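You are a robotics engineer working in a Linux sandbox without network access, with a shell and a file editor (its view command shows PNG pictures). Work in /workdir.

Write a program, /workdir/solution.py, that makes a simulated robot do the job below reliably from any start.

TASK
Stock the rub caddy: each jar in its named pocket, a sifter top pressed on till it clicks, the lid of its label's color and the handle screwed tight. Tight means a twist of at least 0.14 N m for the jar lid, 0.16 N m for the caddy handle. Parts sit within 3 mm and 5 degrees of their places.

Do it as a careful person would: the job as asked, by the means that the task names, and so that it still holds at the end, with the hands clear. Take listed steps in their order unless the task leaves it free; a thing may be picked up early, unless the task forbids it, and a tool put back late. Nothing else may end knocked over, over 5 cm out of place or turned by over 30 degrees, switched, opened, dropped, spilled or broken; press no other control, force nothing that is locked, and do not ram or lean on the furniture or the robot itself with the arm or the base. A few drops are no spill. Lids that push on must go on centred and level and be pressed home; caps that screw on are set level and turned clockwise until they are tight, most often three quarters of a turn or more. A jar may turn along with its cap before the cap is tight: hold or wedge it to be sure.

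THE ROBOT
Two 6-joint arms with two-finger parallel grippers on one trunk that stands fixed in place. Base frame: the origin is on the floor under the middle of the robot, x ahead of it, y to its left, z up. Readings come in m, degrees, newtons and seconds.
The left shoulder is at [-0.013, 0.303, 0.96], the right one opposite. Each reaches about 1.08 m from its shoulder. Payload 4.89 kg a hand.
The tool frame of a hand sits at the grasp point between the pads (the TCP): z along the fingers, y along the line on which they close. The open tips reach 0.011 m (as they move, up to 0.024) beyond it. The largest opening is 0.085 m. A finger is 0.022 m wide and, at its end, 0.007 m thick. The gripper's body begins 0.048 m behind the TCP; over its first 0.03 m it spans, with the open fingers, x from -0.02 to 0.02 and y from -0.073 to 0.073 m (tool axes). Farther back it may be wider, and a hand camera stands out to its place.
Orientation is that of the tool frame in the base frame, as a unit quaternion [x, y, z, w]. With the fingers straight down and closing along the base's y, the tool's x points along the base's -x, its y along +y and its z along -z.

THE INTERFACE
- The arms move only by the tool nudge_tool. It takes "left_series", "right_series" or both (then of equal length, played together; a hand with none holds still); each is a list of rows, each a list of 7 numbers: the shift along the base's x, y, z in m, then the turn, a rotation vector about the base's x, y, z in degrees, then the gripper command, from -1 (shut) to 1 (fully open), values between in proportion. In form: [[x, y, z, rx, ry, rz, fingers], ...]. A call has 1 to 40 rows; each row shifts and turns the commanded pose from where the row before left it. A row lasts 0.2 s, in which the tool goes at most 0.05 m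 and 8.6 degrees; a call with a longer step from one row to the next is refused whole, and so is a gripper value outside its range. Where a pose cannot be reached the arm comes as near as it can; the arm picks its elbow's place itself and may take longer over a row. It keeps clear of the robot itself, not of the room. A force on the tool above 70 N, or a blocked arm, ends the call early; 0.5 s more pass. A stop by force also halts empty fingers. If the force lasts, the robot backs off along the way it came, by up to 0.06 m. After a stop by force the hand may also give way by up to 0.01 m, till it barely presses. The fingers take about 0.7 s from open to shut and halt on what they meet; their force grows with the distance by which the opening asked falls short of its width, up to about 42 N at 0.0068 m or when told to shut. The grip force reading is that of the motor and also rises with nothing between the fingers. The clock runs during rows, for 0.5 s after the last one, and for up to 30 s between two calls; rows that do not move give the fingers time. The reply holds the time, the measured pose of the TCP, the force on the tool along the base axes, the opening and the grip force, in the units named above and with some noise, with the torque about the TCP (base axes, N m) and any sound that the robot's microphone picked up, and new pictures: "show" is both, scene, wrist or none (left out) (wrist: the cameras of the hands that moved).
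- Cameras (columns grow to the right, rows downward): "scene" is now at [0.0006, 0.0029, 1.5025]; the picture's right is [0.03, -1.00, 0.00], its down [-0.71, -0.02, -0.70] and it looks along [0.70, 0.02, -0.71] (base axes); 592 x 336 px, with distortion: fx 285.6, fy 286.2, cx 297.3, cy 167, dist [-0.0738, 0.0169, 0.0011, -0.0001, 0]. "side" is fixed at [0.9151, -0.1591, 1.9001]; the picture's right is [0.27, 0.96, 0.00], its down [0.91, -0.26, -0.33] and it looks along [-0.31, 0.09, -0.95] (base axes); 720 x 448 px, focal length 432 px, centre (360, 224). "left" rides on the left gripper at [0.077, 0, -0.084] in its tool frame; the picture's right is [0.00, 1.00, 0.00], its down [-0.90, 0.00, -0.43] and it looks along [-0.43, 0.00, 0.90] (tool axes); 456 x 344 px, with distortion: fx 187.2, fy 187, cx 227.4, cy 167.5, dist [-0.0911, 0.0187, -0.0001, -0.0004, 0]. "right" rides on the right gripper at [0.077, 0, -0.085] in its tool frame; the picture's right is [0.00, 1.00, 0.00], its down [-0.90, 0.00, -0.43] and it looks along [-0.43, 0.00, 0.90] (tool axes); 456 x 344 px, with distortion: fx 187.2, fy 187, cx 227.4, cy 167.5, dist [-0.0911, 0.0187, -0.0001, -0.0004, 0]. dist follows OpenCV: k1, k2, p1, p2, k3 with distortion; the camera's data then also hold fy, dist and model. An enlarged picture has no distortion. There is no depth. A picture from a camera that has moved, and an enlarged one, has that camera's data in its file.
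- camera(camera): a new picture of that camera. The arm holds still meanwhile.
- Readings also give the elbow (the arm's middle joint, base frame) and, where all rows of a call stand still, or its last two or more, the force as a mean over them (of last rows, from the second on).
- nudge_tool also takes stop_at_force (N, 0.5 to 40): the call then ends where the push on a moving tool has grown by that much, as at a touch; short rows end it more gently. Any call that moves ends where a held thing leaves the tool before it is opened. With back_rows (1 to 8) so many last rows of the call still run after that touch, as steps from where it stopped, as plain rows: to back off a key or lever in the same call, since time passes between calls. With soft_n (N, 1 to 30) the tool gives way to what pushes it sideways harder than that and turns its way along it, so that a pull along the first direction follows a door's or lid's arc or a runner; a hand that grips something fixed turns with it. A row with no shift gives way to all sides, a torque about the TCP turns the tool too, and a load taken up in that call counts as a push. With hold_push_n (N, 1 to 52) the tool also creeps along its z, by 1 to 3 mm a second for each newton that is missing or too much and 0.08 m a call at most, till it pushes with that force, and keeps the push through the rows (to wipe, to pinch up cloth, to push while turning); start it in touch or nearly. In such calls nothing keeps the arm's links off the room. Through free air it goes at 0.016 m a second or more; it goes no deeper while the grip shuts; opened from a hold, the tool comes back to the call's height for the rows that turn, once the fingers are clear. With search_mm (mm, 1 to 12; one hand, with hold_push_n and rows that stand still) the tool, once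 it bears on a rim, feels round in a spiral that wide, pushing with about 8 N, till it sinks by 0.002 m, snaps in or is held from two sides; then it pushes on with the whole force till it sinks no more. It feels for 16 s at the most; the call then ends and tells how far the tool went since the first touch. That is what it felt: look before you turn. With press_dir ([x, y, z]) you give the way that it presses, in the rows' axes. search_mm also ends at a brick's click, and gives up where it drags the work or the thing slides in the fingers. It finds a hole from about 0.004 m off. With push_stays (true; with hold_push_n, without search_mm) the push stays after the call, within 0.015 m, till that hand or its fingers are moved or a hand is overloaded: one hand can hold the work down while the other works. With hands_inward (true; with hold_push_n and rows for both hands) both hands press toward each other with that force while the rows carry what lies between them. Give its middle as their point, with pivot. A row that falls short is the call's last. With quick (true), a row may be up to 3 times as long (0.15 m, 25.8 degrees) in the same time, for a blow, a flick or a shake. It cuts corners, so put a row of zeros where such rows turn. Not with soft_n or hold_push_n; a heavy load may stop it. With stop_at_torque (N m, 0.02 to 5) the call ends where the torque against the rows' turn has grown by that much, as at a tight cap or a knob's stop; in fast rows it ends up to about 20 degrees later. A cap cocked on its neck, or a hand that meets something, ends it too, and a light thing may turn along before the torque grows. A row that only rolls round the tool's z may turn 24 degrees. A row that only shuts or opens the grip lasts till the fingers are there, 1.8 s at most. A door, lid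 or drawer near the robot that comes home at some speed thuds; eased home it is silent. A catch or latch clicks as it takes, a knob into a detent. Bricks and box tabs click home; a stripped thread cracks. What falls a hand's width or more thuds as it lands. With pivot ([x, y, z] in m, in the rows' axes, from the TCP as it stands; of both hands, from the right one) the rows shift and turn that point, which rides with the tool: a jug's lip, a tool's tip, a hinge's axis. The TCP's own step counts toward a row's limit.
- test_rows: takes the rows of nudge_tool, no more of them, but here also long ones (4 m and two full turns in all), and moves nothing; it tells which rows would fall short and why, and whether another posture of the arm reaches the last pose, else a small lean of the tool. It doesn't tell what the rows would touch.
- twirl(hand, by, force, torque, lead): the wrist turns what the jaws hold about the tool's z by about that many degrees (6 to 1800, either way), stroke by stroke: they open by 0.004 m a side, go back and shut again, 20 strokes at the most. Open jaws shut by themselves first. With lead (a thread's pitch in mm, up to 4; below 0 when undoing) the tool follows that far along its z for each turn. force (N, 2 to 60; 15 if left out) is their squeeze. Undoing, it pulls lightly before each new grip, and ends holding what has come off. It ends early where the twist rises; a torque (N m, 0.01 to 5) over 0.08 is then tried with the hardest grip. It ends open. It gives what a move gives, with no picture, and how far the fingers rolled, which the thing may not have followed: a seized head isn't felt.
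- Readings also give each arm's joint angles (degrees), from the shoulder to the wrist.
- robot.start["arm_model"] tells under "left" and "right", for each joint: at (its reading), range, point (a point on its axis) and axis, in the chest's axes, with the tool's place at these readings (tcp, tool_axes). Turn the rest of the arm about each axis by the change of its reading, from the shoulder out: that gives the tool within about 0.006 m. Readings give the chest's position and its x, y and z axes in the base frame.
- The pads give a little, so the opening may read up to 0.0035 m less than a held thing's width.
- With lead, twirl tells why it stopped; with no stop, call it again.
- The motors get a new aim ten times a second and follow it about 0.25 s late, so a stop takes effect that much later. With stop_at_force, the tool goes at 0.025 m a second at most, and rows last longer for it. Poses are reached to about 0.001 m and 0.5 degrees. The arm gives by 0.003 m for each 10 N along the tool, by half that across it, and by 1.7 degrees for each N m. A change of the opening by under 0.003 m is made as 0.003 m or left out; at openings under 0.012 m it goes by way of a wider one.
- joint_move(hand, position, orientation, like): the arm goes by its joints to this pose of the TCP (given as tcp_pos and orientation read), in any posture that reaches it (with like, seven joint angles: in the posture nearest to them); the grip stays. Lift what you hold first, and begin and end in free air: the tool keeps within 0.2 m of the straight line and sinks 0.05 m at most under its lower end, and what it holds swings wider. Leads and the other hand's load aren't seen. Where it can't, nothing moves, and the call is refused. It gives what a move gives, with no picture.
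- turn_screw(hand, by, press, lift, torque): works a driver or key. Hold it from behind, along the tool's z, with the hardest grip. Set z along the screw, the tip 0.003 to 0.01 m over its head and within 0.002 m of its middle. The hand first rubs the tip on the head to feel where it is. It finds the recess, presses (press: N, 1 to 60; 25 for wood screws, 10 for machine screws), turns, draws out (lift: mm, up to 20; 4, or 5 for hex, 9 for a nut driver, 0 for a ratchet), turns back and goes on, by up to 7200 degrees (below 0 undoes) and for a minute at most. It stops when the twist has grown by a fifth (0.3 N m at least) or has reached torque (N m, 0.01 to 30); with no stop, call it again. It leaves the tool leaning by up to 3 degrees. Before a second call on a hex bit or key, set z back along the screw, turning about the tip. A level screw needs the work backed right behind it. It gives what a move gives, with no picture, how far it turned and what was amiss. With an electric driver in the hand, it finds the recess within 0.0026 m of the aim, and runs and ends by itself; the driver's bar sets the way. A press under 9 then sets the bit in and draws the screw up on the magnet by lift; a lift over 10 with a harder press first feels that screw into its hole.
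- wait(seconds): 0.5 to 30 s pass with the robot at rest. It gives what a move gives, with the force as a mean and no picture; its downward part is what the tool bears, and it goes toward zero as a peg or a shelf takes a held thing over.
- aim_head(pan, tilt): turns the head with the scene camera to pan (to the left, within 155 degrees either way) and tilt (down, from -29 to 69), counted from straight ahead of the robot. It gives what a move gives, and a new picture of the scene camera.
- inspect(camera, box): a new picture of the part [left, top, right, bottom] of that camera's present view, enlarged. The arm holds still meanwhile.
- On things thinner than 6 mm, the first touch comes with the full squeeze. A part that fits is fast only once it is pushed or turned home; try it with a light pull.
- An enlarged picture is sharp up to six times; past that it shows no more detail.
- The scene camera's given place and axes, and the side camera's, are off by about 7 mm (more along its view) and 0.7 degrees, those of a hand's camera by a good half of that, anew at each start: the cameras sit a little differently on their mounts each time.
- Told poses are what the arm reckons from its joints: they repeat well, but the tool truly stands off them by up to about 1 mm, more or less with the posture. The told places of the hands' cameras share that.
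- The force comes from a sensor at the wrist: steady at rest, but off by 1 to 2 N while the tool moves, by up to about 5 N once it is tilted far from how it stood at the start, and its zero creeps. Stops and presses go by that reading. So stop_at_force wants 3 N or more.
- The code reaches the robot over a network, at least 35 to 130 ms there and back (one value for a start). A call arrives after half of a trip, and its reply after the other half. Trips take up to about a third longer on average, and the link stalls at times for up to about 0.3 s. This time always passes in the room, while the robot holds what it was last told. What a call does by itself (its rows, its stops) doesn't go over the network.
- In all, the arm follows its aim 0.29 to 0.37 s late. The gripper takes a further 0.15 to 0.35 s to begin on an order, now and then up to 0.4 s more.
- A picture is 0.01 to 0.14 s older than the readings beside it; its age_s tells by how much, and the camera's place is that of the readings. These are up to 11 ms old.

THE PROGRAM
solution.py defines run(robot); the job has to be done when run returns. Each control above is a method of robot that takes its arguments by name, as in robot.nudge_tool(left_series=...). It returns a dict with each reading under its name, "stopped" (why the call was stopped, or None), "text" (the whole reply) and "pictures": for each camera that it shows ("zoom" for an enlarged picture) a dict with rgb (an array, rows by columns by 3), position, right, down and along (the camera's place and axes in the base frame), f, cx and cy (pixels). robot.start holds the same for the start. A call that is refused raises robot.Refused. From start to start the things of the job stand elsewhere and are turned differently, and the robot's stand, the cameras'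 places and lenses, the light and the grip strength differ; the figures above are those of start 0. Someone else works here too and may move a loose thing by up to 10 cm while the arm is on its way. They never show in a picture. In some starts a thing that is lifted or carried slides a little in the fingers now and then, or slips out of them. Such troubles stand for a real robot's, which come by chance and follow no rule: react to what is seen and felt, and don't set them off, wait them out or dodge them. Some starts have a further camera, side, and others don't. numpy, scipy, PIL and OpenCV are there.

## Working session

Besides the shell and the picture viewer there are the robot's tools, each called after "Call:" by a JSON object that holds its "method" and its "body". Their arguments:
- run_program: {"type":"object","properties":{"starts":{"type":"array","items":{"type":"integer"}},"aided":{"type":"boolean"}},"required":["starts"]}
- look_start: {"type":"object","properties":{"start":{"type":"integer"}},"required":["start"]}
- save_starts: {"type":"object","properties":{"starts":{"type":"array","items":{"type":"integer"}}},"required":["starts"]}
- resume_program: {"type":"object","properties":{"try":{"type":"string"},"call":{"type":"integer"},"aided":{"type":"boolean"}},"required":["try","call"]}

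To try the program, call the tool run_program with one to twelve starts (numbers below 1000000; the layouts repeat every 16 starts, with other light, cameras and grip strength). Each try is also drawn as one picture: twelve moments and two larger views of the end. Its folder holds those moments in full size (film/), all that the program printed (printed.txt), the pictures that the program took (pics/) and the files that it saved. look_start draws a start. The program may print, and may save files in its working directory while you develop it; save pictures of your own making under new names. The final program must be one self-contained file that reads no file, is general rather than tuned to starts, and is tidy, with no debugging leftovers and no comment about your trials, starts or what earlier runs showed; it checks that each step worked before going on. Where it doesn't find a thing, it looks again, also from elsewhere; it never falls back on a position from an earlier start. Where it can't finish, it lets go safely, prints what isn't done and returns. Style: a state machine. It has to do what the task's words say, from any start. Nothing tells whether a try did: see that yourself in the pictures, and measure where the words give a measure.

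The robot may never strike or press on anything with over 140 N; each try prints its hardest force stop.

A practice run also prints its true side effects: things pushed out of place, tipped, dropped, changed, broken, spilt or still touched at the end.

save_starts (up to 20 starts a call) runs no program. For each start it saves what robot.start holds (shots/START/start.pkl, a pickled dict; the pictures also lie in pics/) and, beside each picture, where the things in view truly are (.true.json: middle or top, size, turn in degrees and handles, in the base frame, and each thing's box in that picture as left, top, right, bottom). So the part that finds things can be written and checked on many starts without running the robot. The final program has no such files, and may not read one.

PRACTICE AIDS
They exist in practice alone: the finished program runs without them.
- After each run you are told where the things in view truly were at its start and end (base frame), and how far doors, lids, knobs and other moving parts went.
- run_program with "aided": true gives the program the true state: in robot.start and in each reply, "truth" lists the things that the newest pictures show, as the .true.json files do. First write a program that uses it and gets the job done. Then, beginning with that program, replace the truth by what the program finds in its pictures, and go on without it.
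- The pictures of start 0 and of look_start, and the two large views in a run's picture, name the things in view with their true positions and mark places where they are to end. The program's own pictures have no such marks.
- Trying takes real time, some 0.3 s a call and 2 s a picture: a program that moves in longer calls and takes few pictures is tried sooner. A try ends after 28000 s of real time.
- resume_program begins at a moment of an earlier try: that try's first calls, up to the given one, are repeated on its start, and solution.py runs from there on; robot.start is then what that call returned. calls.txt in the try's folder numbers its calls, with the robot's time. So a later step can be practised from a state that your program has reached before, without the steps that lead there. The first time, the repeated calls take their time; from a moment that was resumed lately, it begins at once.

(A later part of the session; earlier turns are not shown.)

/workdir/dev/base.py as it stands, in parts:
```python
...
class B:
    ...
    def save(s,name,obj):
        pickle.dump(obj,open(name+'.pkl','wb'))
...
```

View /workdir/runs/042_start81206/film.png

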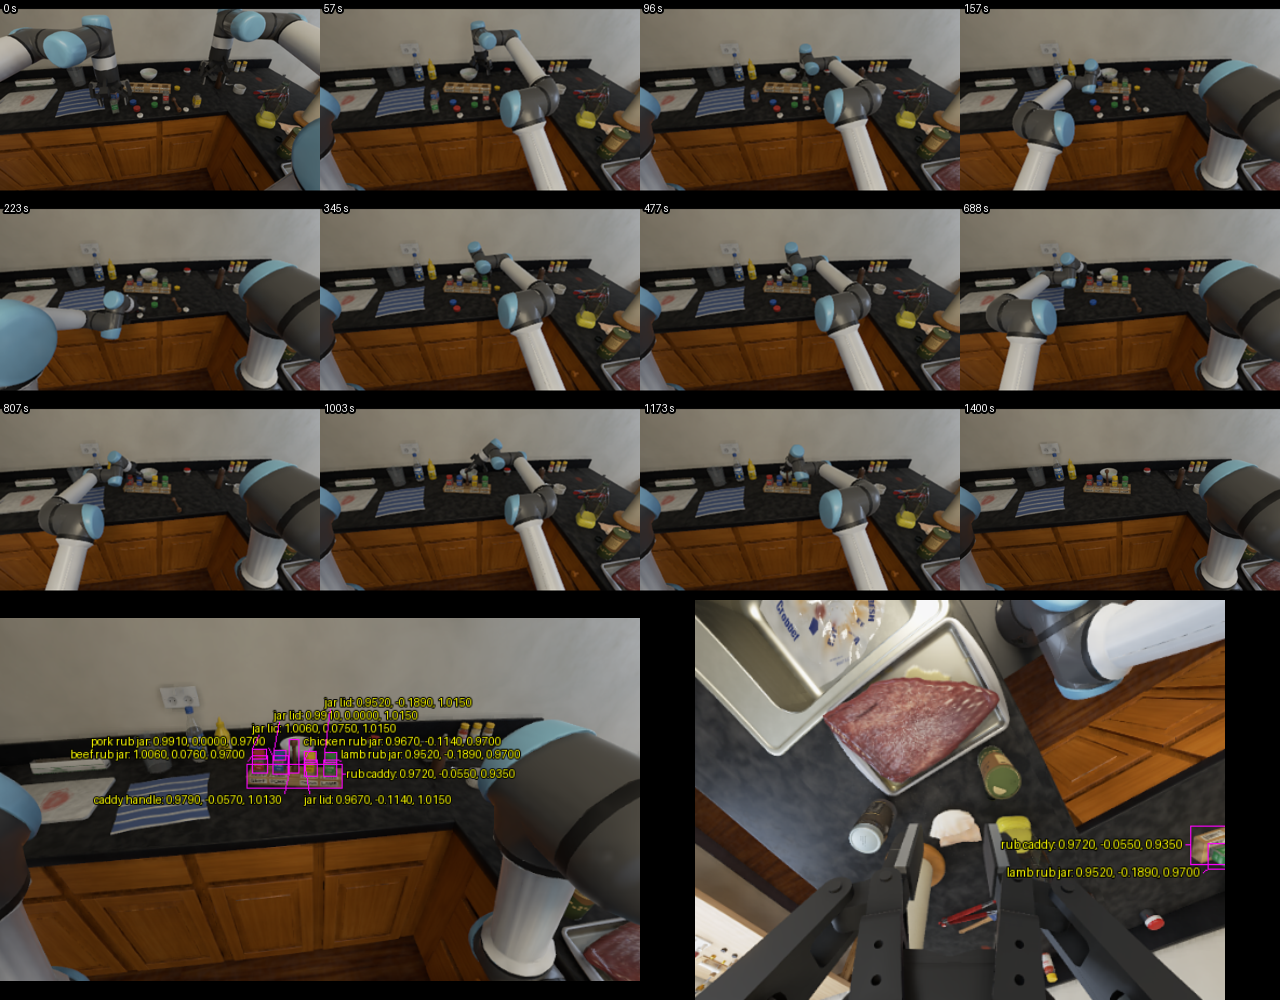

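Call:
{"method": "run_program", "body": {"starts": [81208,81209,81210,81211], "aided": false}}

```text
start 81208: the program ran to its end; ended at 1072 s after 639 calls; force stops 0; side effects: none; picture: runs/043_start81208/film.png
truly, at the start (base frame, m): rub caddy middle [0.618, 0.615, 0.935], turned -46.0 degrees; beef rub jar middle [0.832, 0.426, 0.958], turned -48.0 degrees; pork rub jar middle [0.483, 0.813, 0.958], turned -6.0 degrees; chicken rub jar middle [0.714, 0.228, 0.958], turned -19.0 degrees; lamb rub jar middle [0.216, 0.615, 0.958], turned 16.0 degrees; sifter top middle [0.29, 0.65, 0.914], turned -17.0 degrees; jar lid middle [0.355, 0.729, 0.92], turned -48.0 degrees; sifter top middle [0.427, 0.557, 0.914], turned -6.0 degrees; jar lid middle [0.505, 0.37, 0.92], turned 17.0 degrees; sifter top middle [0.672, 0.392, 0.914], turned 156.0 degrees; jar lid middle [0.621, 0.251, 0.92], turned 23.0 degrees; sifter top middle [0.418, 0.663, 0.914], turned 79.0 degrees; jar lid middle [0.363, 0.517, 0.92], turned -9.0 degrees; caddy handle middle [0.524, 0.466, 0.925], turned -47.0 degrees
truly, at the end (base frame, m): rub caddy middle [0.617, 0.614, 0.935], turned -47.0 degrees; beef rub jar middle [0.529, 0.717, 0.97], turned -49.0 degrees; pork rub jar middle [0.582, 0.661, 0.97], turned -48.0 degrees; chicken rub jar middle [0.662, 0.576, 0.97], turned 42.0 degrees; lamb rub jar middle [0.714, 0.52, 0.97], turned -49.0 degrees; sifter top middle [0.714, 0.52, 1.017], turned -65.0 degrees; jar lid middle [0.529, 0.717, 1.015], turned -144.0 degrees; sifter top middle [0.529, 0.717, 1.017], turned 28.0 degrees; jar lid middle [0.582, 0.661, 1.015], turned -30.0 degrees; sifter top middle [0.662, 0.576, 1.017], turned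 -154.0 degrees; jar lid middle [0.662, 0.576, 1.015], turned -10.0 degrees; sifter top middle [0.582, 0.661, 1.017], turned 87.0 degrees; jar lid middle [0.714, 0.52, 1.015], turned -23.0 degrees; caddy handle middle [0.622, 0.619, 1.013], turned 156.0 degrees
truly, parts that move: cutlery drawer slides from 0 (shut) to 425 (open) mm: 0 at the start, 0 to 0 on the way, 0 at the end; head of the pepper mill turns from 0 (shut) to 3600 (open) degrees: 0 at the start, 0 to 0 on the way, 0 at the end; corner drawer slides from 0 (shut) to 425 (open) mm: 0 at the start, 0 to 0 on the way, 0 at the end; dial turns from 0 (shut) to 355 (open) degrees: 0 at the start, 0 to 0 on the way, 0 at the end
[   70 s] the jar of pocket CHICKEN: done
[   96 s] the jar of pocket BEEF: done
[  122 s] the jar of pocket PORK: done
[  137 s] the jar of pocket LAMB: the part has slipped out of the fingers
[  180 s] the jar of pocket LAMB: the part has slipped out of the fingers
[  219 s] the jar of pocket LAMB: the part has slipped out of the fingers
[  272 s] the jar of pocket LAMB: stood up
[  322 s] the jar of pocket LAMB: done
[  352 s] the sifter of pocket BEEF: done
[  380 s] the sifter of pocket PORK: done
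[  410 s] the sifter of pocket CHICKEN: done
[  443 s] the sifter of pocket LAMB: done
[  521 s] the lid of pocket BEEF: tight at 0.39 N m
[  523 s] the lid of pocket BEEF: done
[  603 s] the lid of pocket PORK: tight at 0.26 N m
[  604 s] the lid of pocket PORK: done
[  685 s] the lid of pocket CHICKEN: tight at 0.37 N m
[  688 s] the lid of pocket CHICKEN: done
[  770 s] the lid of pocket LAMB: tight at 0.30 N m
[  771 s] the lid of pocket LAMB: done
[  790 s] the handle: the part has slipped out of the fingers
[ 1066 s] the handle: tight at 0.27 N m
[ 1067 s] the handle: done
[ 1072 s] the caddy is stocked

start 81209: the program ran to its end; ended at 1054 s after 642 calls; force stops 0; side effects: none; picture: runs/043_start81209/film.png
truly, at the start (base frame, m): rub caddy middle [0.673, 0.619, 0.935], turned 133.0 degrees; beef rub jar middle [0.647, 0.45, 0.958], turned -108.0 degrees; pork rub jar middle [0.456, 0.642, 0.958], turned -61.0 degrees; chicken rub jar middle [0.502, 0.575, 0.958], turned 23.0 degrees; lamb rub jar middle [0.24, 0.702, 0.958], turned 36.0 degrees; sifter top middle [0.373, 0.713, 0.914], turned -117.0 degrees; jar lid middle [0.604, 0.325, 0.92], turned 82.0 degrees; sifter top middle [0.448, 0.465, 0.914], turned -52.0 degrees; jar lid middle [0.337, 0.587, 0.92], turned 120.0 degrees; sifter top middle [0.725, 0.258, 0.914], turned 71.0 degrees; jar lid middle [0.563, 0.415, 0.92], turned -93.0 degrees; sifter top middle [0.865, 0.458, 0.914], turned -68.0 degrees; jar lid middle [0.421, 0.545, 0.92], turned -40.0 degrees; caddy handle middle [0.549, 0.51, 0.925], turned -175.0 degrees
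truly, at the end (base frame, m): rub caddy middle [0.674, 0.62, 0.935], turned 132.0 degrees; beef rub jar middle [0.76, 0.516, 0.97], turned -50.0 degrees; pork rub jar middle [0.708, 0.573, 0.97], turned -50.0 degrees; chicken rub jar middle [0.63, 0.659, 0.97], turned 40.0 degrees; lamb rub jar middle [0.578, 0.715, 0.97], turned 40.0 degrees; sifter top middle [0.578, 0.715, 1.017], turned -6.0 degrees; jar lid middle [0.76, 0.516, 1.015], turned 38.0 degrees; sifter top middle [0.76, 0.516, 1.017], turned -22.0 degrees; jar lid middle [0.708, 0.573, 1.015], turned 82.0 degrees; sifter top middle [0.708, 0.573, 1.017], turned 130.0 degrees; jar lid middle [0.63, 0.659, 1.015], turned -138.0 degrees; sifter top middle [0.63, 0.659, 1.017], turned -38.0 degrees; jar lid middle [0.578, 0.715, 1.015], turned -114.0 degrees; caddy handle middle [0.669, 0.616, 1.013], turned -145.0 degrees
truly, parts that move: cutlery drawer slides from 0 (shut) to 425 (open) mm: 0 at the start, 0 to 0 on the way, 0 at the end; head of the pepper mill turns from 0 (shut) to 3600 (open) degrees: 0 at the start, 0 to 0 on the way, 0 at the end; dial turns from 0 (shut) to 355 (open) degrees: 0 at the start, 0 to 0 on the way, 0 at the end; corner drawer slides from 0 (shut) to 425 (open) mm: 0 at the start, 0 to 0 on the way, 0 at the end
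[   68 s] the jar of pocket PORK: done
[   92 s] the jar of pocket CHICKEN: done
[  117 s] the jar of pocket BEEF: done
[  144 s] the jar of pocket LAMB: done
[  159 s] the sifter of pocket BEEF: the part has slipped out of the fingers
[  203 s] the sifter of pocket BEEF: done
[  233 s] the sifter of pocket PORK: done
[  261 s] the sifter of pocket CHICKEN: done
[  288 s] the sifter of pocket LAMB: laid on its side, to be stood up
[  330 s] the sifter of pocket LAMB: laid on its side, to be stood up
[  371 s] the sifter of pocket LAMB: stood up
[  415 s] the sifter of pocket LAMB: done
[  441 s] the lid of pocket LAMB: stopped 13.5 mm above its seat
[  507 s] the lid of pocket LAMB: tight at 0.43 N m
[  508 s] the lid of pocket LAMB: done
[  591 s] the lid of pocket CHICKEN: tight at 0.40 N m
[  592 s] the lid of pocket CHICKEN: done
[  676 s] the lid of pocket BEEF: tight at 0.50 N m
[  678 s] the lid of pocket BEEF: done
[  758 s] the lid of pocket PORK: tight at 0.56 N m
[  760 s] the lid of pocket PORK: done
[  809 s] the handle: stopped 14.3 mm above its seat
[ 1046 s] the handle: tight at 0.31 N m
[ 1048 s] the handle: done
[ 1054 s] the caddy is stocked

start 81210: the program ran to its end; ended at 954 s after 538 calls; force stops 0; side effects: none; picture: runs/043_start81210/film.png
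truly, at the start (base frame, m): rub caddy middle [0.871, -0.09, 0.935], turned -84.0 degrees; beef rub jar middle [0.799, -0.393, 0.958], turned -60.0 degrees; pork rub jar middle [0.896, 0.146, 0.958], turned 75.0 degrees; chicken rub jar middle [0.744, -0.318, 0.958], turned 82.0 degrees; lamb rub jar middle [0.64, 0.155, 0.958], turned 49.0 degrees; sifter top middle [0.74, 0.103, 0.914], turned -132.0 degrees; jar lid middle [0.625, -0.089, 0.92], turned -85.0 degrees; sifter top middle [0.755, -0.041, 0.914], turned 32.0 degrees; jar lid middle [0.812, 0.156, 0.92], turned 71.0 degrees; sifter top middle [0.599, -0.307, 0.914], turned -53.0 degrees; jar lid middle [0.62, -0.189, 0.92], turned 105.0 degrees; sifter top middle [0.761, -0.192, 0.914], turned -86.0 degrees; jar lid middle [0.75, -0.106, 0.92], turned 95.0 degrees; caddy handle middle [0.648, -0.427, 0.925], turned 112.0 degrees
truly, at the end (base frame, m): rub caddy middle [0.871, -0.09, 0.935], turned -84.0 degrees; beef rub jar middle [0.865, 0.045, 0.97], turned -87.0 degrees; pork rub jar middle [0.872, -0.031, 0.97], turned 93.0 degrees; chicken rub jar middle [0.884, -0.147, 0.97], turned 93.0 degrees; lamb rub jar middle [0.891, -0.224, 0.97], turned 3.0 degrees; sifter top middle [0.884, -0.147, 1.017], turned -169.0 degrees; jar lid middle [0.865, 0.045, 1.015], turned -135.0 degrees; sifter top middle [0.865, 0.045, 1.017], turned 12.0 degrees; jar lid middle [0.872, -0.031, 1.015], turned -59.0 degrees; sifter top middle [0.891, -0.224, 1.017], turned -68.0 degrees; jar lid middle [0.884, -0.147, 1.015], turned -5.0 degrees; sifter top middle [0.872, -0.031, 1.017], turned -103.0 degrees; jar lid middle [0.891, -0.224, 1.015], turned -15.0 degrees; caddy handle middle [0.878, -0.089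, 1.013], turned -172.0 degrees
truly, parts that move: corner drawer slides from 0 (shut) to 425 (open) mm: 0 at the start, 0 to 0 on the way, 0 at the end; head of the pepper mill turns from 0 (shut) to 3600 (open) degrees: 0 at the start, 0 to 0 on the way, 0 at the end; cutlery drawer slides from 0 (shut) to 425 (open) mm: 0 at the start, 0 to 0 on the way, 0 at the end; dial turns from 0 (shut) to 355 (open) degrees: 0 at the start, 0 to 0 on the way, 0 at the end
[   98 s] the jar of pocket PORK: done
[  138 s] the jar of pocket LAMB: done
[  161 s] the jar of pocket CHICKEN: done
[  188 s] the jar of pocket BEEF: done
[  219 s] the sifter of pocket BEEF: done
[  248 s] the sifter of pocket PORK: done
[  278 s] the sifter of pocket CHICKEN: done
[  310 s] the sifter of pocket LAMB: done
[  402 s] the lid of pocket LAMB: tight at 0.61 N m
[  404 s] the lid of pocket LAMB: done
[  493 s] the lid of pocket CHICKEN: tight at 0.59 N m
[  495 s] the lid of pocket CHICKEN: done
[  595 s] the lid of pocket PORK: tight at 0.49 N m
[  596 s] the lid of pocket PORK: done
[  697 s] the lid of pocket BEEF: tight at 0.50 N m
[  698 s] the lid of pocket BEEF: done
[  733 s] the handle: stopped 13.9 mm above its seat
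[  946 s] the handle: tight at 0.40 N m
[  947 s] the handle: done
[  954 s] the caddy is stocked

start 81211: the program ran to its end; ended at 1132 s after 761 calls; force stops 0; side effects: none; picture: runs/043_start81211/film.png
truly, at the start (base frame, m): rub caddy middle [0.935, -0.184, 0.935], turned 87.0 degrees; beef rub jar middle [0.665, -0.311, 0.958], turned -169.0 degrees; pork rub jar middle [0.806, 0.103, 0.958], turned -67.0 degrees; chicken rub jar middle [0.787, -0.12, 0.958], turned -160.0 degrees; lamb rub jar middle [0.678, 0.133, 0.958], turned 39.0 degrees; sifter top middle [0.902, 0.084, 0.914], turned 173.0 degrees; jar lid middle [0.66, -0.217, 0.92], turned -82.0 degrees; sifter top middle [0.818, 0.004, 0.914], turned 125.0 degrees; jar lid middle [0.714, 0.052, 0.92], turned -8.0 degrees; sifter top middle [0.848, 0.186, 0.914], turned -3.0 degrees; jar lid middle [0.851, -0.49, 0.92], turned -162.0 degrees; sifter top middle [0.816, -0.29, 0.914], turned -4.0 degrees; jar lid middle [0.681, -0.043, 0.92], turned 102.0 degrees; caddy handle middle [0.671, -0.145, 0.925], turned -34.0 degrees
truly, at the end (base frame, m): rub caddy middle [0.937, -0.185, 0.935], turned 87.0 degrees; beef rub jar middle [0.922, -0.319, 0.97], turned 174.0 degrees; pork rub jar middle [0.927, -0.242, 0.97], turned -96.0 degrees; chicken rub jar middle [0.933, -0.126, 0.97], turned 175.0 degrees; lamb rub jar middle [0.938, -0.049, 0.97], turned -5.0 degrees; sifter top middle [0.938, -0.049, 1.017], turned 133.0 degrees; jar lid middle [0.922, -0.319, 1.015], turned 158.0 degrees; sifter top middle [0.922, -0.319, 1.017], turned 91.0 degrees; jar lid middle [0.927, -0.242, 1.015], turned -136.0 degrees; sifter top middle [0.933, -0.126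, 1.017], turned -48.0 degrees; jar lid middle [0.933, -0.126, 1.015], turned 110.0 degrees; sifter top middle [0.927, -0.242, 1.017], turned -21.0 degrees; jar lid middle [0.938, -0.049, 1.015], turned -13.0 degrees; caddy handle middle [0.93, -0.184, 1.013], turned -172.0 degrees
truly, parts that move: dial turns from 0 (shut) to 355 (open) degrees: 0 at the start, 0 to 0 on the way, 0 at the end; corner drawer slides from 0 (shut) to 425 (open) mm: 0 at the start, 0 to 0 on the way, 0 at the end; head of the pepper mill turns from 0 (shut) to 3600 (open) degrees: 0 at the start, 0 to 0 on the way, 0 at the end; cutlery drawer slides from 0 (shut) to 425 (open) mm: 0 at the start, 0 to 0 on the way, 0 at the end
[   72 s] the jar of pocket BEEF: done
[   96 s] the jar of pocket CHICKEN: done
[  123 s] the jar of pocket PORK: done
[  148 s] the jar of pocket LAMB: done
[  180 s] the sifter of pocket BEEF: done
[  209 s] the sifter of pocket PORK: done
[  239 s] the sifter of pocket CHICKEN: done
[  270 s] the sifter of pocket LAMB: done
[  379 s] the lid of pocket BEEF: tight at 0.77 N m
[  380 s] the lid of pocket BEEF: done
[  489 s] the lid of pocket PORK: tight at 0.53 N m
[  490 s] the lid of pocket PORK: done
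[  586 s] the lid of pocket CHICKEN: tight at 0.25 N m
[  587 s] the lid of pocket CHICKEN: done
[  705 s] the lid of pocket LAMB: tight at 0.29 N m
[  706 s] the lid of pocket LAMB: done
[ 1124 s] the handle: tight at 0.25 N m
[ 1125 s] the handle: done
[ 1132 s] the caddy is stocked
```

View /workdir/runs/043_start81208/film.png

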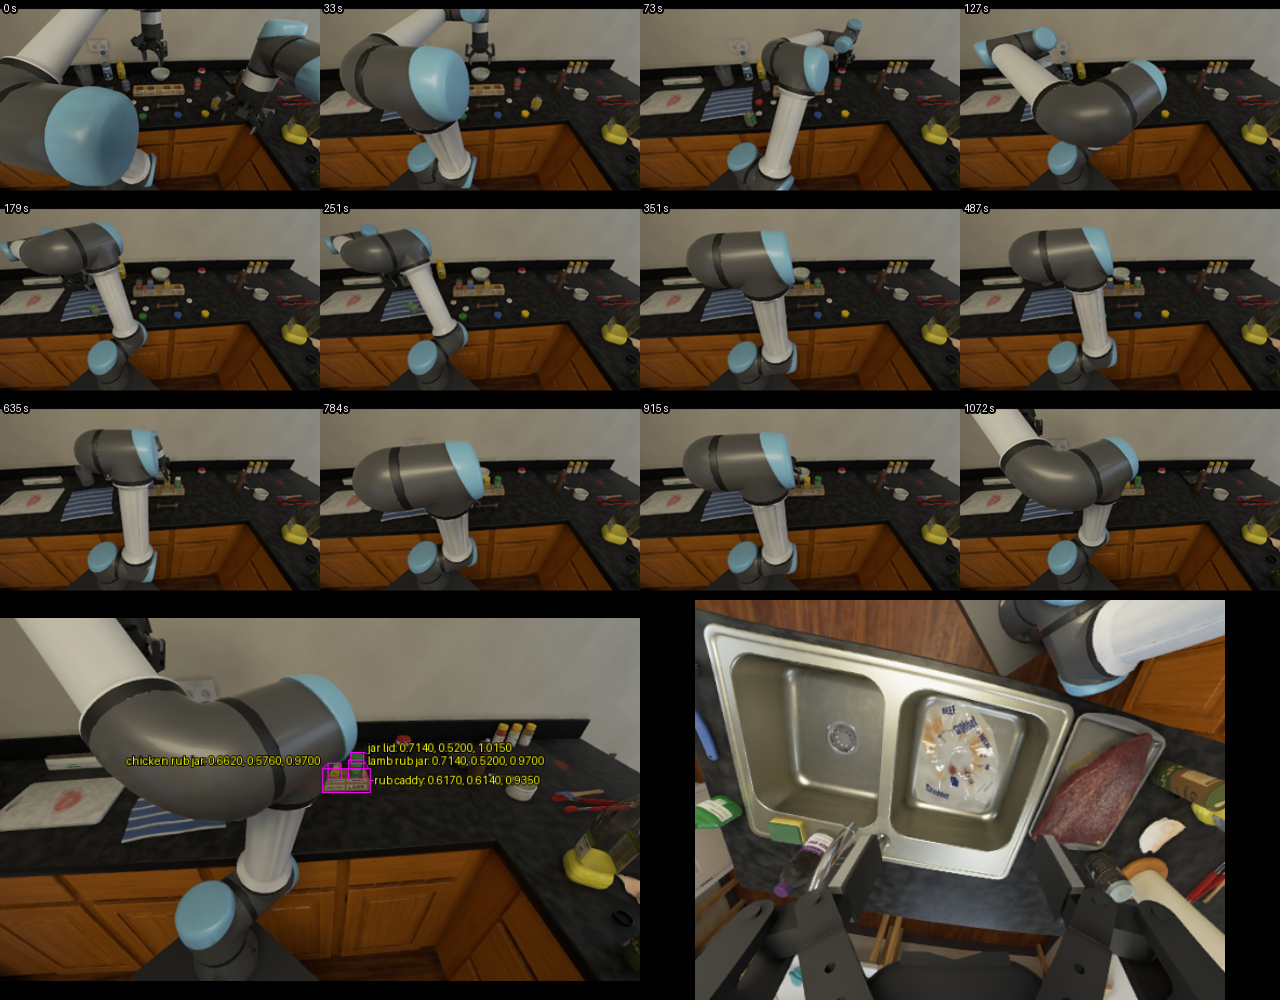

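```bash
cd /workdir/runs/043_start81208; ls; ls pics | wc -l; awk '{print substr($0,1,170)}' calls.txt | sed -n 88,175p
```

```text
calls.txt
film
film.png
pics
printed.txt
solution.py
442
88 93.3 s nudge_tool
89 94.9 s nudge_tool
90 96.3 s nudge_tool
91 96.3 s inspect
92 99.2 s nudge_tool
93 99.3 s camera
94 100.8 s nudge_tool
95 100.8 s inspect
96 102.2 s nudge_tool
97 104.9 s nudge_tool
98 106.7 s nudge_tool
99 109.8 s nudge_tool
100 109.9 s camera
101 111.6 s nudge_tool
102 111.6 s inspect
103 111.8 s camera
104 112.0 s inspect
105 113.2 s nudge_tool
106 114.1 s nudge_tool
107 115.1 s nudge_tool
108 118.0 s nudge_tool
109 120.2 s nudge_tool
110 121.6 s nudge_tool
111 121.6 s inspect
112 126.7 s nudge_tool
113 126.7 s camera
114 128.2 s nudge_tool
115 128.3 s inspect
116 129.5 s nudge_tool
117 132.2 s nudge_tool
118 134.0 s nudge_tool
119 135.8 s nudge_tool
120 137.2 s nudge_tool
121 142.2 s nudge_tool
122 142.2 s camera
123 142.9 s inspect
124 143.3 s inspect
125 143.6 s inspect
126 144.6 s inspect
127 145.3 s inspect
128 146.4 s inspect
129 146.8 s inspect
130 147.8 s inspect
131 150.5 s nudge_tool
132 150.5 s camera
133 151.1 s inspect
134 151.3 s inspect
135 152.0 s inspect
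136 152.5 s inspect
137 152.9 s inspect
138 153.8 s inspect
139 156.6 s inspect
140 157.0 s inspect
141 160.2 s nudge_tool
142 160.3 s camera
143 161.4 s inspect
144 162.1 s inspect
145 169.3 s nudge_tool
146 169.4 s camera
147 171.0 s nudge_tool
148 171.1 s inspect
149 172.5 s nudge_tool
150 175.3 s nudge_tool
151 177.2 s nudge_tool
152 178.8 s nudge_tool
153 180.2 s nudge_tool
154 184.2 s nudge_tool
155 184.2 s camera
156 184.7 s inspect
157 185.1 s inspect
158 185.5 s inspect
159 185.8 s inspect
160 186.6 s inspect
161 187.3 s inspect
162 188.5 s inspect
163 191.3 s nudge_tool
164 191.3 s camera
165 191.8 s inspect
166 192.2 s inspect
167 193.0 s inspect
168 193.3 s inspect
169 193.8 s inspect
170 194.1 s inspect
171 195.1 s inspect
172 196.3 s inspect
173 197.4 s inspect
174 200.2 s nudge_tool
175 200.3 s camera
```

Call:
{"method": "run_program", "body": {"starts": [81212,81213,81214,81215], "aided": false}}

```text
start 81212: the program ran to its end; ended at 972 s after 618 calls; force stops 0; side effects: none; picture: runs/044_start81212/film.png
truly, at the start (base frame, m): rub caddy middle [0.921, -0.149, 0.935], turned 89.0 degrees; beef rub jar middle [0.783, -0.509, 0.958], turned -96.0 degrees; pork rub jar middle [0.786, -0.114, 0.958], turned -142.0 degrees; chicken rub jar middle [0.67, -0.238, 0.958], turned -164.0 degrees; lamb rub jar middle [0.74, 0.098, 0.958], turned -163.0 degrees; sifter top middle [0.769, -0.2, 0.914], turned 34.0 degrees; jar lid middle [0.599, -0.172, 0.92], turned 97.0 degrees; sifter top middle [0.709, -0.139, 0.914], turned 8.0 degrees; jar lid middle [0.622, 0.009, 0.92], turned 11.0 degrees; sifter top middle [0.843, -0.379, 0.914], turned 77.0 degrees; jar lid middle [0.792, -0.273, 0.92], turned -74.0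 degrees; sifter top middle [0.809, 0.015, 0.914], turned 173.0 degrees; jar lid middle [0.607, -0.063, 0.92], turned -111.0 degrees; caddy handle middle [0.677, -0.411, 0.925], turned 118.0 degrees
truly, at the end (base frame, m): rub caddy middle [0.926, -0.147, 0.935], turned 88.0 degrees; beef rub jar middle [0.915, -0.282, 0.97], turned -94.0 degrees; pork rub jar middle [0.918, -0.205, 0.97], turned 176.0 degrees; chicken rub jar middle [0.921, -0.089, 0.97], turned 176.0 degrees; lamb rub jar middle [0.923, -0.012, 0.97], turned 176.0 degrees; sifter top middle [0.923, -0.012, 1.017], turned 17.0 degrees; jar lid middle [0.915, -0.282, 1.015], turned -17.0 degrees; sifter top middle [0.921, -0.089, 1.017], turned -22.0 degrees; jar lid middle [0.918, -0.205, 1.015], turned -120.0 degrees; sifter top middle [0.915, -0.282, 1.017], turned 70.0 degrees; jar lid middle [0.921, -0.089, 1.015], turned -177.0 degrees; sifter top middle [0.918, -0.205, 1.017], turned 139.0 degrees; jar lid middle [0.923, -0.012, 1.015], turned 127.0 degrees; caddy handle middle [0.919, -0.147, 1.013], turned -174.0 degrees
truly, parts that move: dial turns from 0 (shut) to 355 (open) degrees: 0 at the start, 0 to 0 on the way, 0 at the end; corner drawer slides from 0 (shut) to 425 (open) mm: 0 at the start, 0 to 0 on the way, 0 at the end; head of the pepper mill turns from 0 (shut) to 3600 (open) degrees: 0 at the start, 0 to 0 on the way, 0 at the end; cutlery drawer slides from 0 (shut) to 425 (open) mm: 0 at the start, 0 to 0 on the way, 0 at the end
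[   75 s] the jar of pocket BEEF: done
[  100 s] the jar of pocket CHICKEN: done
[  123 s] the jar of pocket PORK: done
[  147 s] the jar of pocket LAMB: done
[  178 s] the sifter of pocket BEEF: done
[  208 s] the sifter of pocket PORK: done
[  238 s] the sifter of pocket CHICKEN: done
[  267 s] the sifter of pocket LAMB: done
[  356 s] the lid of pocket BEEF: tight at 0.40 N m
[  358 s] the lid of pocket BEEF: done
[  450 s] the lid of pocket PORK: tight at 0.63 N m
[  451 s] the lid of pocket PORK: done
[  552 s] the lid of pocket CHICKEN: tight at 0.40 N m
[  554 s] the lid of pocket CHICKEN: done
[  648 s] the lid of pocket LAMB: tight at 0.43 N m
[  650 s] the lid of pocket LAMB: done
[  963 s] the handle: tight at 0.24 N m
[  964 s] the handle: done
[  972 s] the caddy is stocked

start 81213: the program ran to its end; ended at 863 s after 493 calls; force stops 0; side effects: none; picture: runs/044_start81213/film.png
truly, at the start (base frame, m): rub caddy middle [0.87, -0.172, 0.935], turned -81.0 degrees; beef rub jar middle [0.795, -0.463, 0.958], turned 49.0 degrees; pork rub jar middle [0.75, 0.055, 0.958], turned 54.0 degrees; chicken rub jar middle [0.718, -0.525, 0.958], turned -77.0 degrees; lamb rub jar middle [0.607, 0.086, 0.958], turned -106.0 degrees; sifter top middle [0.701, -0.055, 0.914], turned -117.0 degrees; jar lid middle [0.69, -0.215, 0.92], turned 178.0 degrees; sifter top middle [0.938, 0.071, 0.914], turned -8.0 degrees; jar lid middle [0.618, -0.011, 0.92], turned 138.0 degrees; sifter top middle [0.742, -0.365, 0.914], turned -31.0 degrees; jar lid middle [0.583, -0.315, 0.92], turned -130.0 degrees; sifter top middle [0.702, -0.141, 0.914], turned 52.0 degrees; jar lid middle [0.596, -0.089, 0.92], turned -30.0 degrees;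 caddy handle middle [0.68, -0.357, 0.925], turned 97.0 degrees; head of the pepper mill middle [0.84, -0.73, 1.053], turned to 0.0 degrees (shut 0.0, open 3600.0); empty pepper mill middle [0.84, -0.73, 0.969], turned 0.0 degrees
truly, at the end (base frame, m): rub caddy middle [0.871, -0.173, 0.935], turned -81.0 degrees; beef rub jar middle [0.857, -0.038, 0.97], turned 96.0 degrees; pork rub jar middle [0.869, -0.114, 0.97], turned 7.0 degrees; chicken rub jar middle [0.886, -0.229, 0.97], turned -84.0 degrees; lamb rub jar middle [0.898, -0.305, 0.97], turned -174.0 degrees; sifter top middle [0.886, -0.229, 1.017], turned -134.0 degrees; jar lid middle [0.857, -0.038, 1.015], turned 71.0 degrees; sifter top middle [0.898, -0.305, 1.017], turned -19.0 degrees; jar lid middle [0.869, -0.114, 1.015], turned 18.0 degrees; sifter top middle [0.857, -0.038, 1.017], turned -27.0 degrees; jar lid middle [0.886, -0.229, 1.015], turned 134.0 degrees; sifter top middle [0.869, -0.114, 1.017], turned 32.0 degrees; jar lid middle [0.898, -0.305, 1.015], turned -147.0 degrees; caddy handle middle [0.878, -0.172, 1.013], turned -161.0 degrees
truly, parts that move: head of the pepper mill turns from 0 (shut) to 3600 (open) degrees: 0 at the start, 0 to 0 on the way, 0 at the end; corner drawer slides from 0 (shut) to 425 (open) mm: 0 at the start, 0 to 0 on the way, 0 at the end; dial turns from 0 (shut) to 355 (open) degrees: 0 at the start, 0 to 0 on the way, 0 at the end; cutlery drawer slides from 0 (shut) to 425 (open) mm: 0 at the start, 0 to 0 on the way, 0 at the end
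[   82 s] the jar of pocket CHICKEN: done
[  109 s] the jar of pocket PORK: done
[  136 s] the jar of pocket LAMB: done
[  162 s] the jar of pocket BEEF: done
[  194 s] the sifter of pocket BEEF: done
[  225 s] the sifter of pocket PORK: done
[  255 s] the sifter of pocket CHICKEN: done
[  284 s] the sifter of pocket LAMB: done
[  373 s] the lid of pocket LAMB: tight at 0.90 N m
[  374 s] the lid of pocket LAMB: done
[  462 s] the lid of pocket CHICKEN: tight at 0.77 N m
[  463 s] the lid of pocket CHICKEN: done
[  551 s] the lid of pocket PORK: tight at 0.70 N m
[  553 s] the lid of pocket PORK: done
[  637 s] the lid of pocket BEEF: tight at 0.28 N m
[  639 s] the lid of pocket BEEF: done
[  854 s] the handle: tight at 0.25 N m
[  856 s] the handle: done
[  863 s] the caddy is stocked

start 81214: the program ran to its end; ended at 911 s after 530 calls; force stops 0; side effects: none; picture: runs/044_start81214/film.png
truly, at the start (base frame, m): rub caddy middle [0.669, -0.582, 0.935], turned -127.0 degrees; beef rub jar middle [0.204, -0.768, 0.958], turned 101.0 degrees; pork rub jar middle [0.588, -0.425, 0.958], turned 117.0 degrees; chicken rub jar middle [0.222, -0.609, 0.958], turned 37.0 degrees; lamb rub jar middle [0.673, -0.353, 0.958], turned -119.0 degrees; sifter top middle [0.446, -0.608, 0.914], turned 117.0 degrees; jar lid middle [0.476, -0.391, 0.92], turned 168.0 degrees; sifter top middle [0.534, -0.558, 0.914], turned 150.0 degrees; jar lid middle [0.56, -0.246, 0.92], turned -151.0 degrees; sifter top middle [0.48, -0.52, 0.914], turned 138.0 degrees; jar lid middle [0.333, -0.667, 0.92], turned 161.0 degrees; sifter top middle [0.364, -0.545, 0.914], turned 109.0 degrees; jar lid middle [0.63, -0.199, 0.92], turned 102.0 degrees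; caddy handle middle [0.431, -0.731, 0.925], turned -64.0 degrees; head of the pepper mill middle [0.184, -1.004, 1.053], turned to 0.0 degrees (shut 0.0, open 3600.0); empty pepper mill middle [0.184, -1.004, 0.969], turned -45.0 degrees
truly, at the end (base frame, m): rub caddy middle [0.669, -0.581, 0.935], turned -128.0 degrees; beef rub jar middle [0.758, -0.479, 0.97], turned 140.0 degrees; pork rub jar middle [0.71, -0.54, 0.97], turned 50.0 degrees; chicken rub jar middle [0.639, -0.631, 0.97], turned -40.0 degrees; lamb rub jar middle [0.591, -0.692, 0.97], turned -130.0 degrees; sifter top middle [0.639, -0.631, 1.017], turned 96.0 degrees; jar lid middle [0.758, -0.479, 1.015], turned 31.0 degrees; sifter top middle [0.71, -0.54, 1.017], turned 123.0 degrees; jar lid middle [0.71, -0.54, 1.015], turned 64.0 degrees; sifter top middle [0.758, -0.479, 1.017], turned 115.0 degrees; jar lid middle [0.639, -0.631, 1.015], turned 83.0 degrees; sifter top middle [0.591, -0.692, 1.017], turned 43.0 degrees; jar lid middle [0.591, -0.692, 1.015], turned -53.0 degrees; caddy handle middle [0.675, -0.585, 1.013], turned 155.0 degrees; head of the pepper mill middle [0.184, -1.004, 1.053], turned to 0.0 degrees (shut 0.0, open 3600.0)
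truly, parts that move: head of the pepper mill turns from 0 (shut) to 3600 (open) degrees: 0 at the start, 0 to 0 on the way, 0 at the end; cutlery drawer slides from 0 (shut) to 425 (open) mm: 0 at the start, 0 to 0 on the way, 0 at the end; corner drawer slides from 0 (shut) to 425 (open) mm: 0 at the start, 0 to 0 on the way, 0 at the end; dial turns from 0 (shut) to 355 (open) degrees: 0 at the start, 0 to 0 on the way, 0 at the end
[   85 s] the jar of pocket BEEF: done
[  109 s] the jar of pocket LAMB: done
[  135 s] the jar of pocket PORK: done
[  160 s] the jar of pocket CHICKEN: done
[  189 s] the sifter of pocket BEEF: done
[  218 s] the sifter of pocket PORK: done
[  247 s] the sifter of pocket CHICKEN: done
[  275 s] the sifter of pocket LAMB: done
[  359 s] the lid of pocket LAMB: tight at 0.52 N m
[  360 s] the lid of pocket LAMB: done
[  440 s] the lid of pocket CHICKEN: tight at 0.25 N m
[  441 s] the lid of pocket CHICKEN: done
[  526 s] the lid of pocket PORK: tight at 0.41 N m
[  528 s] the lid of pocket PORK: done
[  620 s] the lid of pocket BEEF: tight at 0.32 N m
[  622 s] the lid of pocket BEEF: done
[  903 s] the handle: tight at 0.24 N m
[  904 s] the handle: done
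[  911 s] the caddy is stocked

start 81215: the program ran to its end; ended at 1079 s after 633 calls; force stops 0; side effects: none; picture: runs/044_start81215/film.png
truly, at the start (base frame, m): rub caddy middle [0.933, -0.048, 0.935], turned -76.0 degrees; beef rub jar middle [0.787, -0.229, 0.958], turned -155.0 degrees; pork rub jar middle [0.632, 0.226, 0.958], turned 139.0 degrees; chicken rub jar middle [0.794, -0.343, 0.958], turned 62.0 degrees; lamb rub jar middle [0.759, 0.042, 0.958], turned -136.0 degrees; sifter top middle [0.76, -0.05, 0.914], turned 122.0 degrees; jar lid middle [0.643, -0.049, 0.92], turned 124.0 degrees; sifter top middle [0.678, -0.288, 0.914], turned -74.0 degrees; jar lid middle [0.668, 0.111, 0.92], turned -79.0 degrees; sifter top middle [0.746, 0.123, 0.914], turned -109.0 degrees; jar lid middle [0.779, -0.474, 0.92], turned 140.0 degrees; sifter top middle [0.901, -0.364, 0.914], turned 44.0 degrees; jar lid middle [0.735, -0.118, 0.92], turned -89.0 degrees; caddy handle middle [0.62, -0.188, 0.919], turned -81.0 degrees
truly, at the end (base frame, m): rub caddy middle [0.934, -0.047, 0.935], turned -77.0 degrees; beef rub jar middle [0.911, 0.086, 0.97], turned -78.0 degrees; pork rub jar middle [0.928, 0.011, 0.97], turned 102.0 degrees; chicken rub jar middle [0.955, -0.102, 0.97], turned 102.0 degrees; lamb rub jar middle [0.971, -0.177, 0.97], turned -168.0 degrees; sifter top middle [0.971, -0.177, 1.017], turned 101.0 degrees; jar lid middle [0.911, 0.086, 1.015], turned 79.0 degrees; sifter top middle [0.928, 0.011, 1.017], turned -73.0 degrees; jar lid middle [0.928, 0.011, 1.015], turned 171.0 degrees; sifter top middle [0.955, -0.102, 1.017], turned -132.0 degrees; jar lid middle [0.955, -0.102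, 1.015], turned 66.0 degrees; sifter top middle [0.911, 0.086, 1.017], turned 55.0 degrees; jar lid middle [0.971, -0.177, 1.015], turned 166.0 degrees; caddy handle middle [0.941, -0.045, 1.013], turned -180.0 degrees
truly, parts that move: cutlery drawer slides from 0 (shut) to 425 (open) mm: 0 at the start, 0 to 0 on the way, 0 at the end; corner drawer slides from 0 (shut) to 425 (open) mm: 0 at the start, 0 to 0 on the way, 0 at the end; dial turns from 0 (shut) to 355 (open) degrees: 0 at the start, 0 to 0 on the way, 0 at the end; head of the pepper mill turns from 0 (shut) to 3600 (open) degrees: 0 at the start, 0 to 0 on the way, 0 at the end
[   98 s] the jar of pocket BEEF: done
[  133 s] the jar of pocket LAMB: done
[  160 s] the jar of pocket PORK: done
[  185 s] the jar of pocket CHICKEN: done
[  218 s] the sifter of pocket BEEF: done
[  249 s] the sifter of pocket PORK: done
[  280 s] the sifter of pocket CHICKEN: done
[  309 s] the sifter of pocket LAMB: done
[  408 s] the lid of pocket LAMB: tight at 0.34 N m
[  410 s] the lid of pocket LAMB: done
[  507 s] the lid of pocket CHICKEN: tight at 0.42 N m
[  508 s] the lid of pocket CHICKEN: done
[  617 s] the lid of pocket PORK: tight at 0.25 N m
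[  618 s] the lid of pocket PORK: done
[  713 s] the lid of pocket BEEF: tight at 0.46 N m
[  714 s] the lid of pocket BEEF: done
[  778 s] the handle: stopped 14.9 mm above its seat
[  788 s] the handle: stopped 14.8 mm above its seat
[  799 s] the handle: stopped 14.8 mm above its seat
[  810 s] the handle: stopped 14.7 mm above its seat
[  819 s] the handle: stopped 14.8 mm above its seat
[ 1069 s] the handle: tight at 0.25 N m
[ 1071 s] the handle: done
[ 1078 s] the caddy is stocked
```

```bash
cd /workdir; md5sum solution.py dev/final_v3.py runs/04[234]_*/solution.py | awk '{print $1}' | sort | uniq -c
cat > /tmp/chk.py <<'E'
import numpy as np
# end states as reported: caddy (x,y,yaw), jars beef..lamb (x,y,yaw), lids in list order (x,y), handle (x,y)
R={
81204:((.915,-.087,90),[(.909,-.222,-2),(.909,-.145,-92),(.908,-.029,178),(.908,.048,-92)],[(.909,-.222),(.909,-.145),(.908,-.029),(.908,.048)],(.908,-.087)),
81205:((.84,-.05,-90),[(.848,.085,88),(.847,.008,177),(.847,-.108,-3),(.847,-.185,177)],[(.848,.085),(.847,.008),(.847,-.108),(.847,-.185)],(.847,-.05)),
81206:((.972,-.055,-102),[(1.006,.076,-14),(.991,0,-103),(.967,-.114,-13),(.952,-.189,167)],[(1.006,.075),(.991,0),(.967,-.114),(.952,-.189)],(.979,-.057)),
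81207:((.698,-.507,-138),[(.803,-.423,-50),(.746,-.474,40),(.659,-.551,39),(.601,-.602,39)],[(.803,-.423),(.746,-.474),(.659,-.551),(.601,-.602)],(.702,-.512)),
81208:((.617,.614,-47),[(.529,.717,-49),(.582,.661,-48),(.662,.576,42),(.714,.52,-49)],[(.529,.717),(.582,.661),(.662,.576),(.714,.52)],(.622,.619)),
81209:((.674,.62,132),[(.76,.516,-50),(.708,.573,-50),(.63,.659,40),(.578,.715,40)],[(.76,.516),(.708,.573),(.63,.659),(.578,.715)],(.669,.616)),
81210:((.871,-.09,-84),[(.865,.045,-87),(.872,-.031,93),(.884,-.147,93),(.891,-.224,3)],[(.865,.045),(.872,-.031),(.884,-.147),(.891,-.224)],(.878,-.089)),
81211:((.937,-.185,87),[(.922,-.319,174),(.927,-.242,-96),(.933,-.126,175),(.938,-.049,-5)],[(.922,-.319),(.927,-.242),(.933,-.126),(.938,-.049)],(.93,-.184)),
81212:((.926,-.147,88),[(.915,-.282,-94),(.918,-.205,176),(.921,-.089,176),(.923,-.012,176)],[(.915,-.282),(.918,-.205),(.921,-.089),(.923,-.012)],(.919,-.147)),
81213:((.871,-.173,-81),[(.857,-.038,96),(.869,-.114,7),(.886,-.229,-84),(.898,-.305,-174)],[(.857,-.038),(.869,-.114),(.886,-.229),(.898,-.305)],(.878,-.172)),
81214:((.669,-.581,-128),[(.758,-.479,140),(.71,-.54,50),(.639,-.631,-40),(.591,-.692,-130)],[(.758,-.479),(.71,-.54),(.639,-.631),(.591,-.692)],(.675,-.585)),
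81215:((.934,-.047,-77),[(.911,.086,-78),(.928,.011,102),(.955,-.102,102),(.971,-.177,-168)],[(.911,.086),(.928,.011),(.955,-.102),(.971,-.177)],(.941,-.045)),
}
for s,(c,J,L,H) in R.items():
    a=np.radians(c[2]); u=np.array([np.cos(a),np.sin(a)]); v=np.array([-u[1],u[0]])
    seat=lambda t: np.array(c[:2])+t*u+0.007*v
    ej=[np.linalg.norm(np.array(j[:2])-seat(t))*1e3 for j,t in zip(J,(-.1345,-.0575,.0575,.1345))]
    ey=[abs((j[2]-c[2]+45)%90-45) for j in J]
    el=[np.linalg.norm(np.array(l)-j[:2])*1e3 for l,j in zip(L,J)]
    print(s,'jar mm %.1f'%max(ej),'jar deg',max(ey),'lid-jar mm %.1f'%max(el),'handle mm %.1f'%(np.linalg.norm(H-seat(0))*1e3))
E
python /tmp/chk.py; cd runs/043_start81208; ls film; ls pics | grep png | sed -n 28,100p | tr '\n' ' '
```

```text
     14 5dcea4e3917f981ae22ef74b5043a4f5
81204 jar mm 1.1 jar deg 2 lid-jar mm 0.0 handle mm 0.0
81205 jar mm 1.1 jar deg 3 lid-jar mm 0.0 handle mm 0.0
81206 jar mm 1.5 jar deg 2 lid-jar mm 1.0 handle mm 0.6
81207 jar mm 1.7 jar deg 3 lid-jar mm 0.0 handle mm 0.7
81208 jar mm 1.4 jar deg 2 lid-jar mm 0.0 handle mm 0.3
81209 jar mm 1.4 jar deg 2 lid-jar mm 0.0 handle mm 0.7
81210 jar mm 1.4 jar deg 3 lid-jar mm 0.0 handle mm 0.3
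81211 jar mm 1.6 jar deg 3 lid-jar mm 0.0 handle mm 0.6
81212 jar mm 1.3 jar deg 2 lid-jar mm 0.0 handle mm 0.2
81213 jar mm 1.1 jar deg 3 lid-jar mm 0.0 handle mm 0.1
81214 jar mm 1.0 jar deg 2 lid-jar mm 0.0 handle mm 0.6
81215 jar mm 1.4 jar deg 1 lid-jar mm 0.0 handle mm 0.5
00_0s.png
01_33s.png
02_73s.png
03_127s.png
04_179s.png
05_251s.png
06_351s.png
07_487s.png
08_635s.png
09_784s.png
10_915s.png
11_1072s.png
037_left.png 038_zoom.png 040_zoom.png 041_zoom.png 042_zoom.png 043_zoom.png 044_zoom.png 045_zoom.png 046_zoom.png 047_zoom.png 048_zoom.png 049_zoom.png 052_left.png 053_zoom.png 054_zoom.png 055_zoom.png 056_zoom.png 057_zoom.png 058_zoom.png 061_left.png 063_zoom.png 070_left.png 072_zoom.png 073_left.png 074_zoom.png 081_zoom.png 084_left.png 086_zoom.png 093_left.png 095_zoom.png 096_left.png 097_zoom.png 106_zoom.png 108_left.png 110_zoom.png 117_left.png 119_zoom.png 120_left.png 121_zoom.png 129_zoom.png 132_left.png 134_zoom.png 143_left.png 144_zoom.png 145_zoom.png 146_zoom.png 147_zoom.png 148_zoom.png 149_zoom.png 150_zoom.png 151_zoom.png 154_left.png 155_zoom.png 156_zoom.png 157_zoom.png 158_zoom.png 159_zoom.png 160_zoom.png 161_zoom.png 162_zoom.png 165_left.png 166_zoom.png 167_zoom.png 170_left.png 172_zoom.png 180_left.png 181_zoom.png 182_zoom.png 183_zoom.png 184_zoom.png 185_zoom.png 186_zoom.png 187_zoom.png 
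```

View /workdir/runs/044_start81213/film.png

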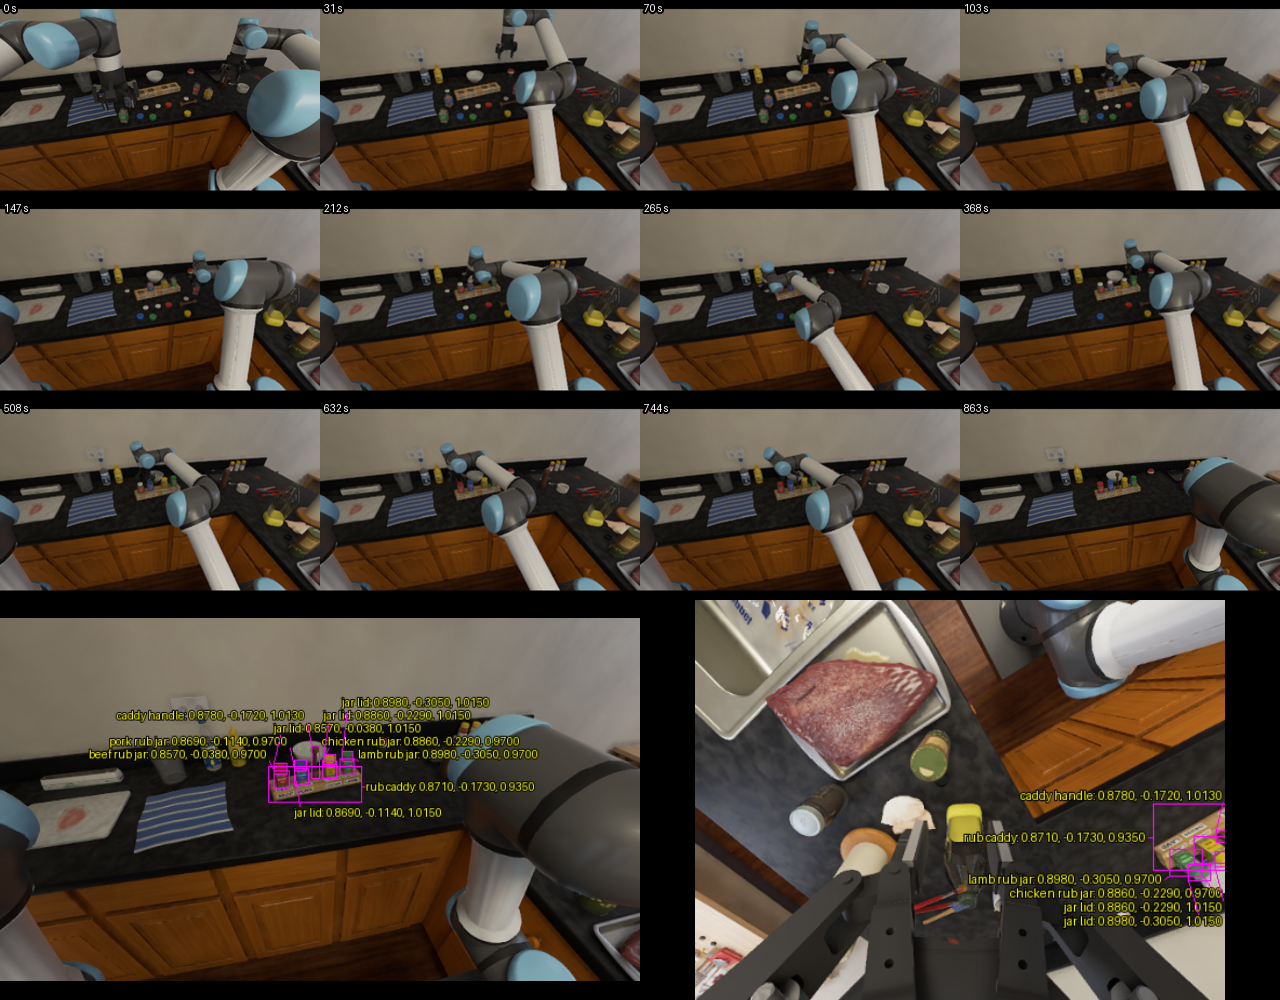

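```bash
cd /workdir/runs/043_start81208/pics; ls | grep left.png | sed -n 10,34p | tr '\n' ' '; python - <<'E'
from PIL import Image, ImageDraw
import glob
names=[n for n in sorted(glob.glob('*_left.png')) if 130<=int(n[:3])<=300][:16]
W,H=400,302
M=Image.new('RGB',(W*4,H*4))
for i,n in enumerate(names):
    im=Image.open(n).convert('RGB').resize((W,H)); ImageDraw.Draw(im).text((4,4),n,fill=(255,255,0)); M.paste(im,(i%4*W,i//4*H))
M.save('/tmp/slips81208.png')
E
```

```text
070_left.png 073_left.png 084_left.png 093_left.png 096_left.png 108_left.png 117_left.png 120_left.png 132_left.png 143_left.png 154_left.png 165_left.png 170_left.png 180_left.png 190_left.png 202_left.png 205_left.png 216_left.png 227_left.png 238_left.png 242_left.png 256_left.png 265_left.png 269_left.png 275_left.png 
```

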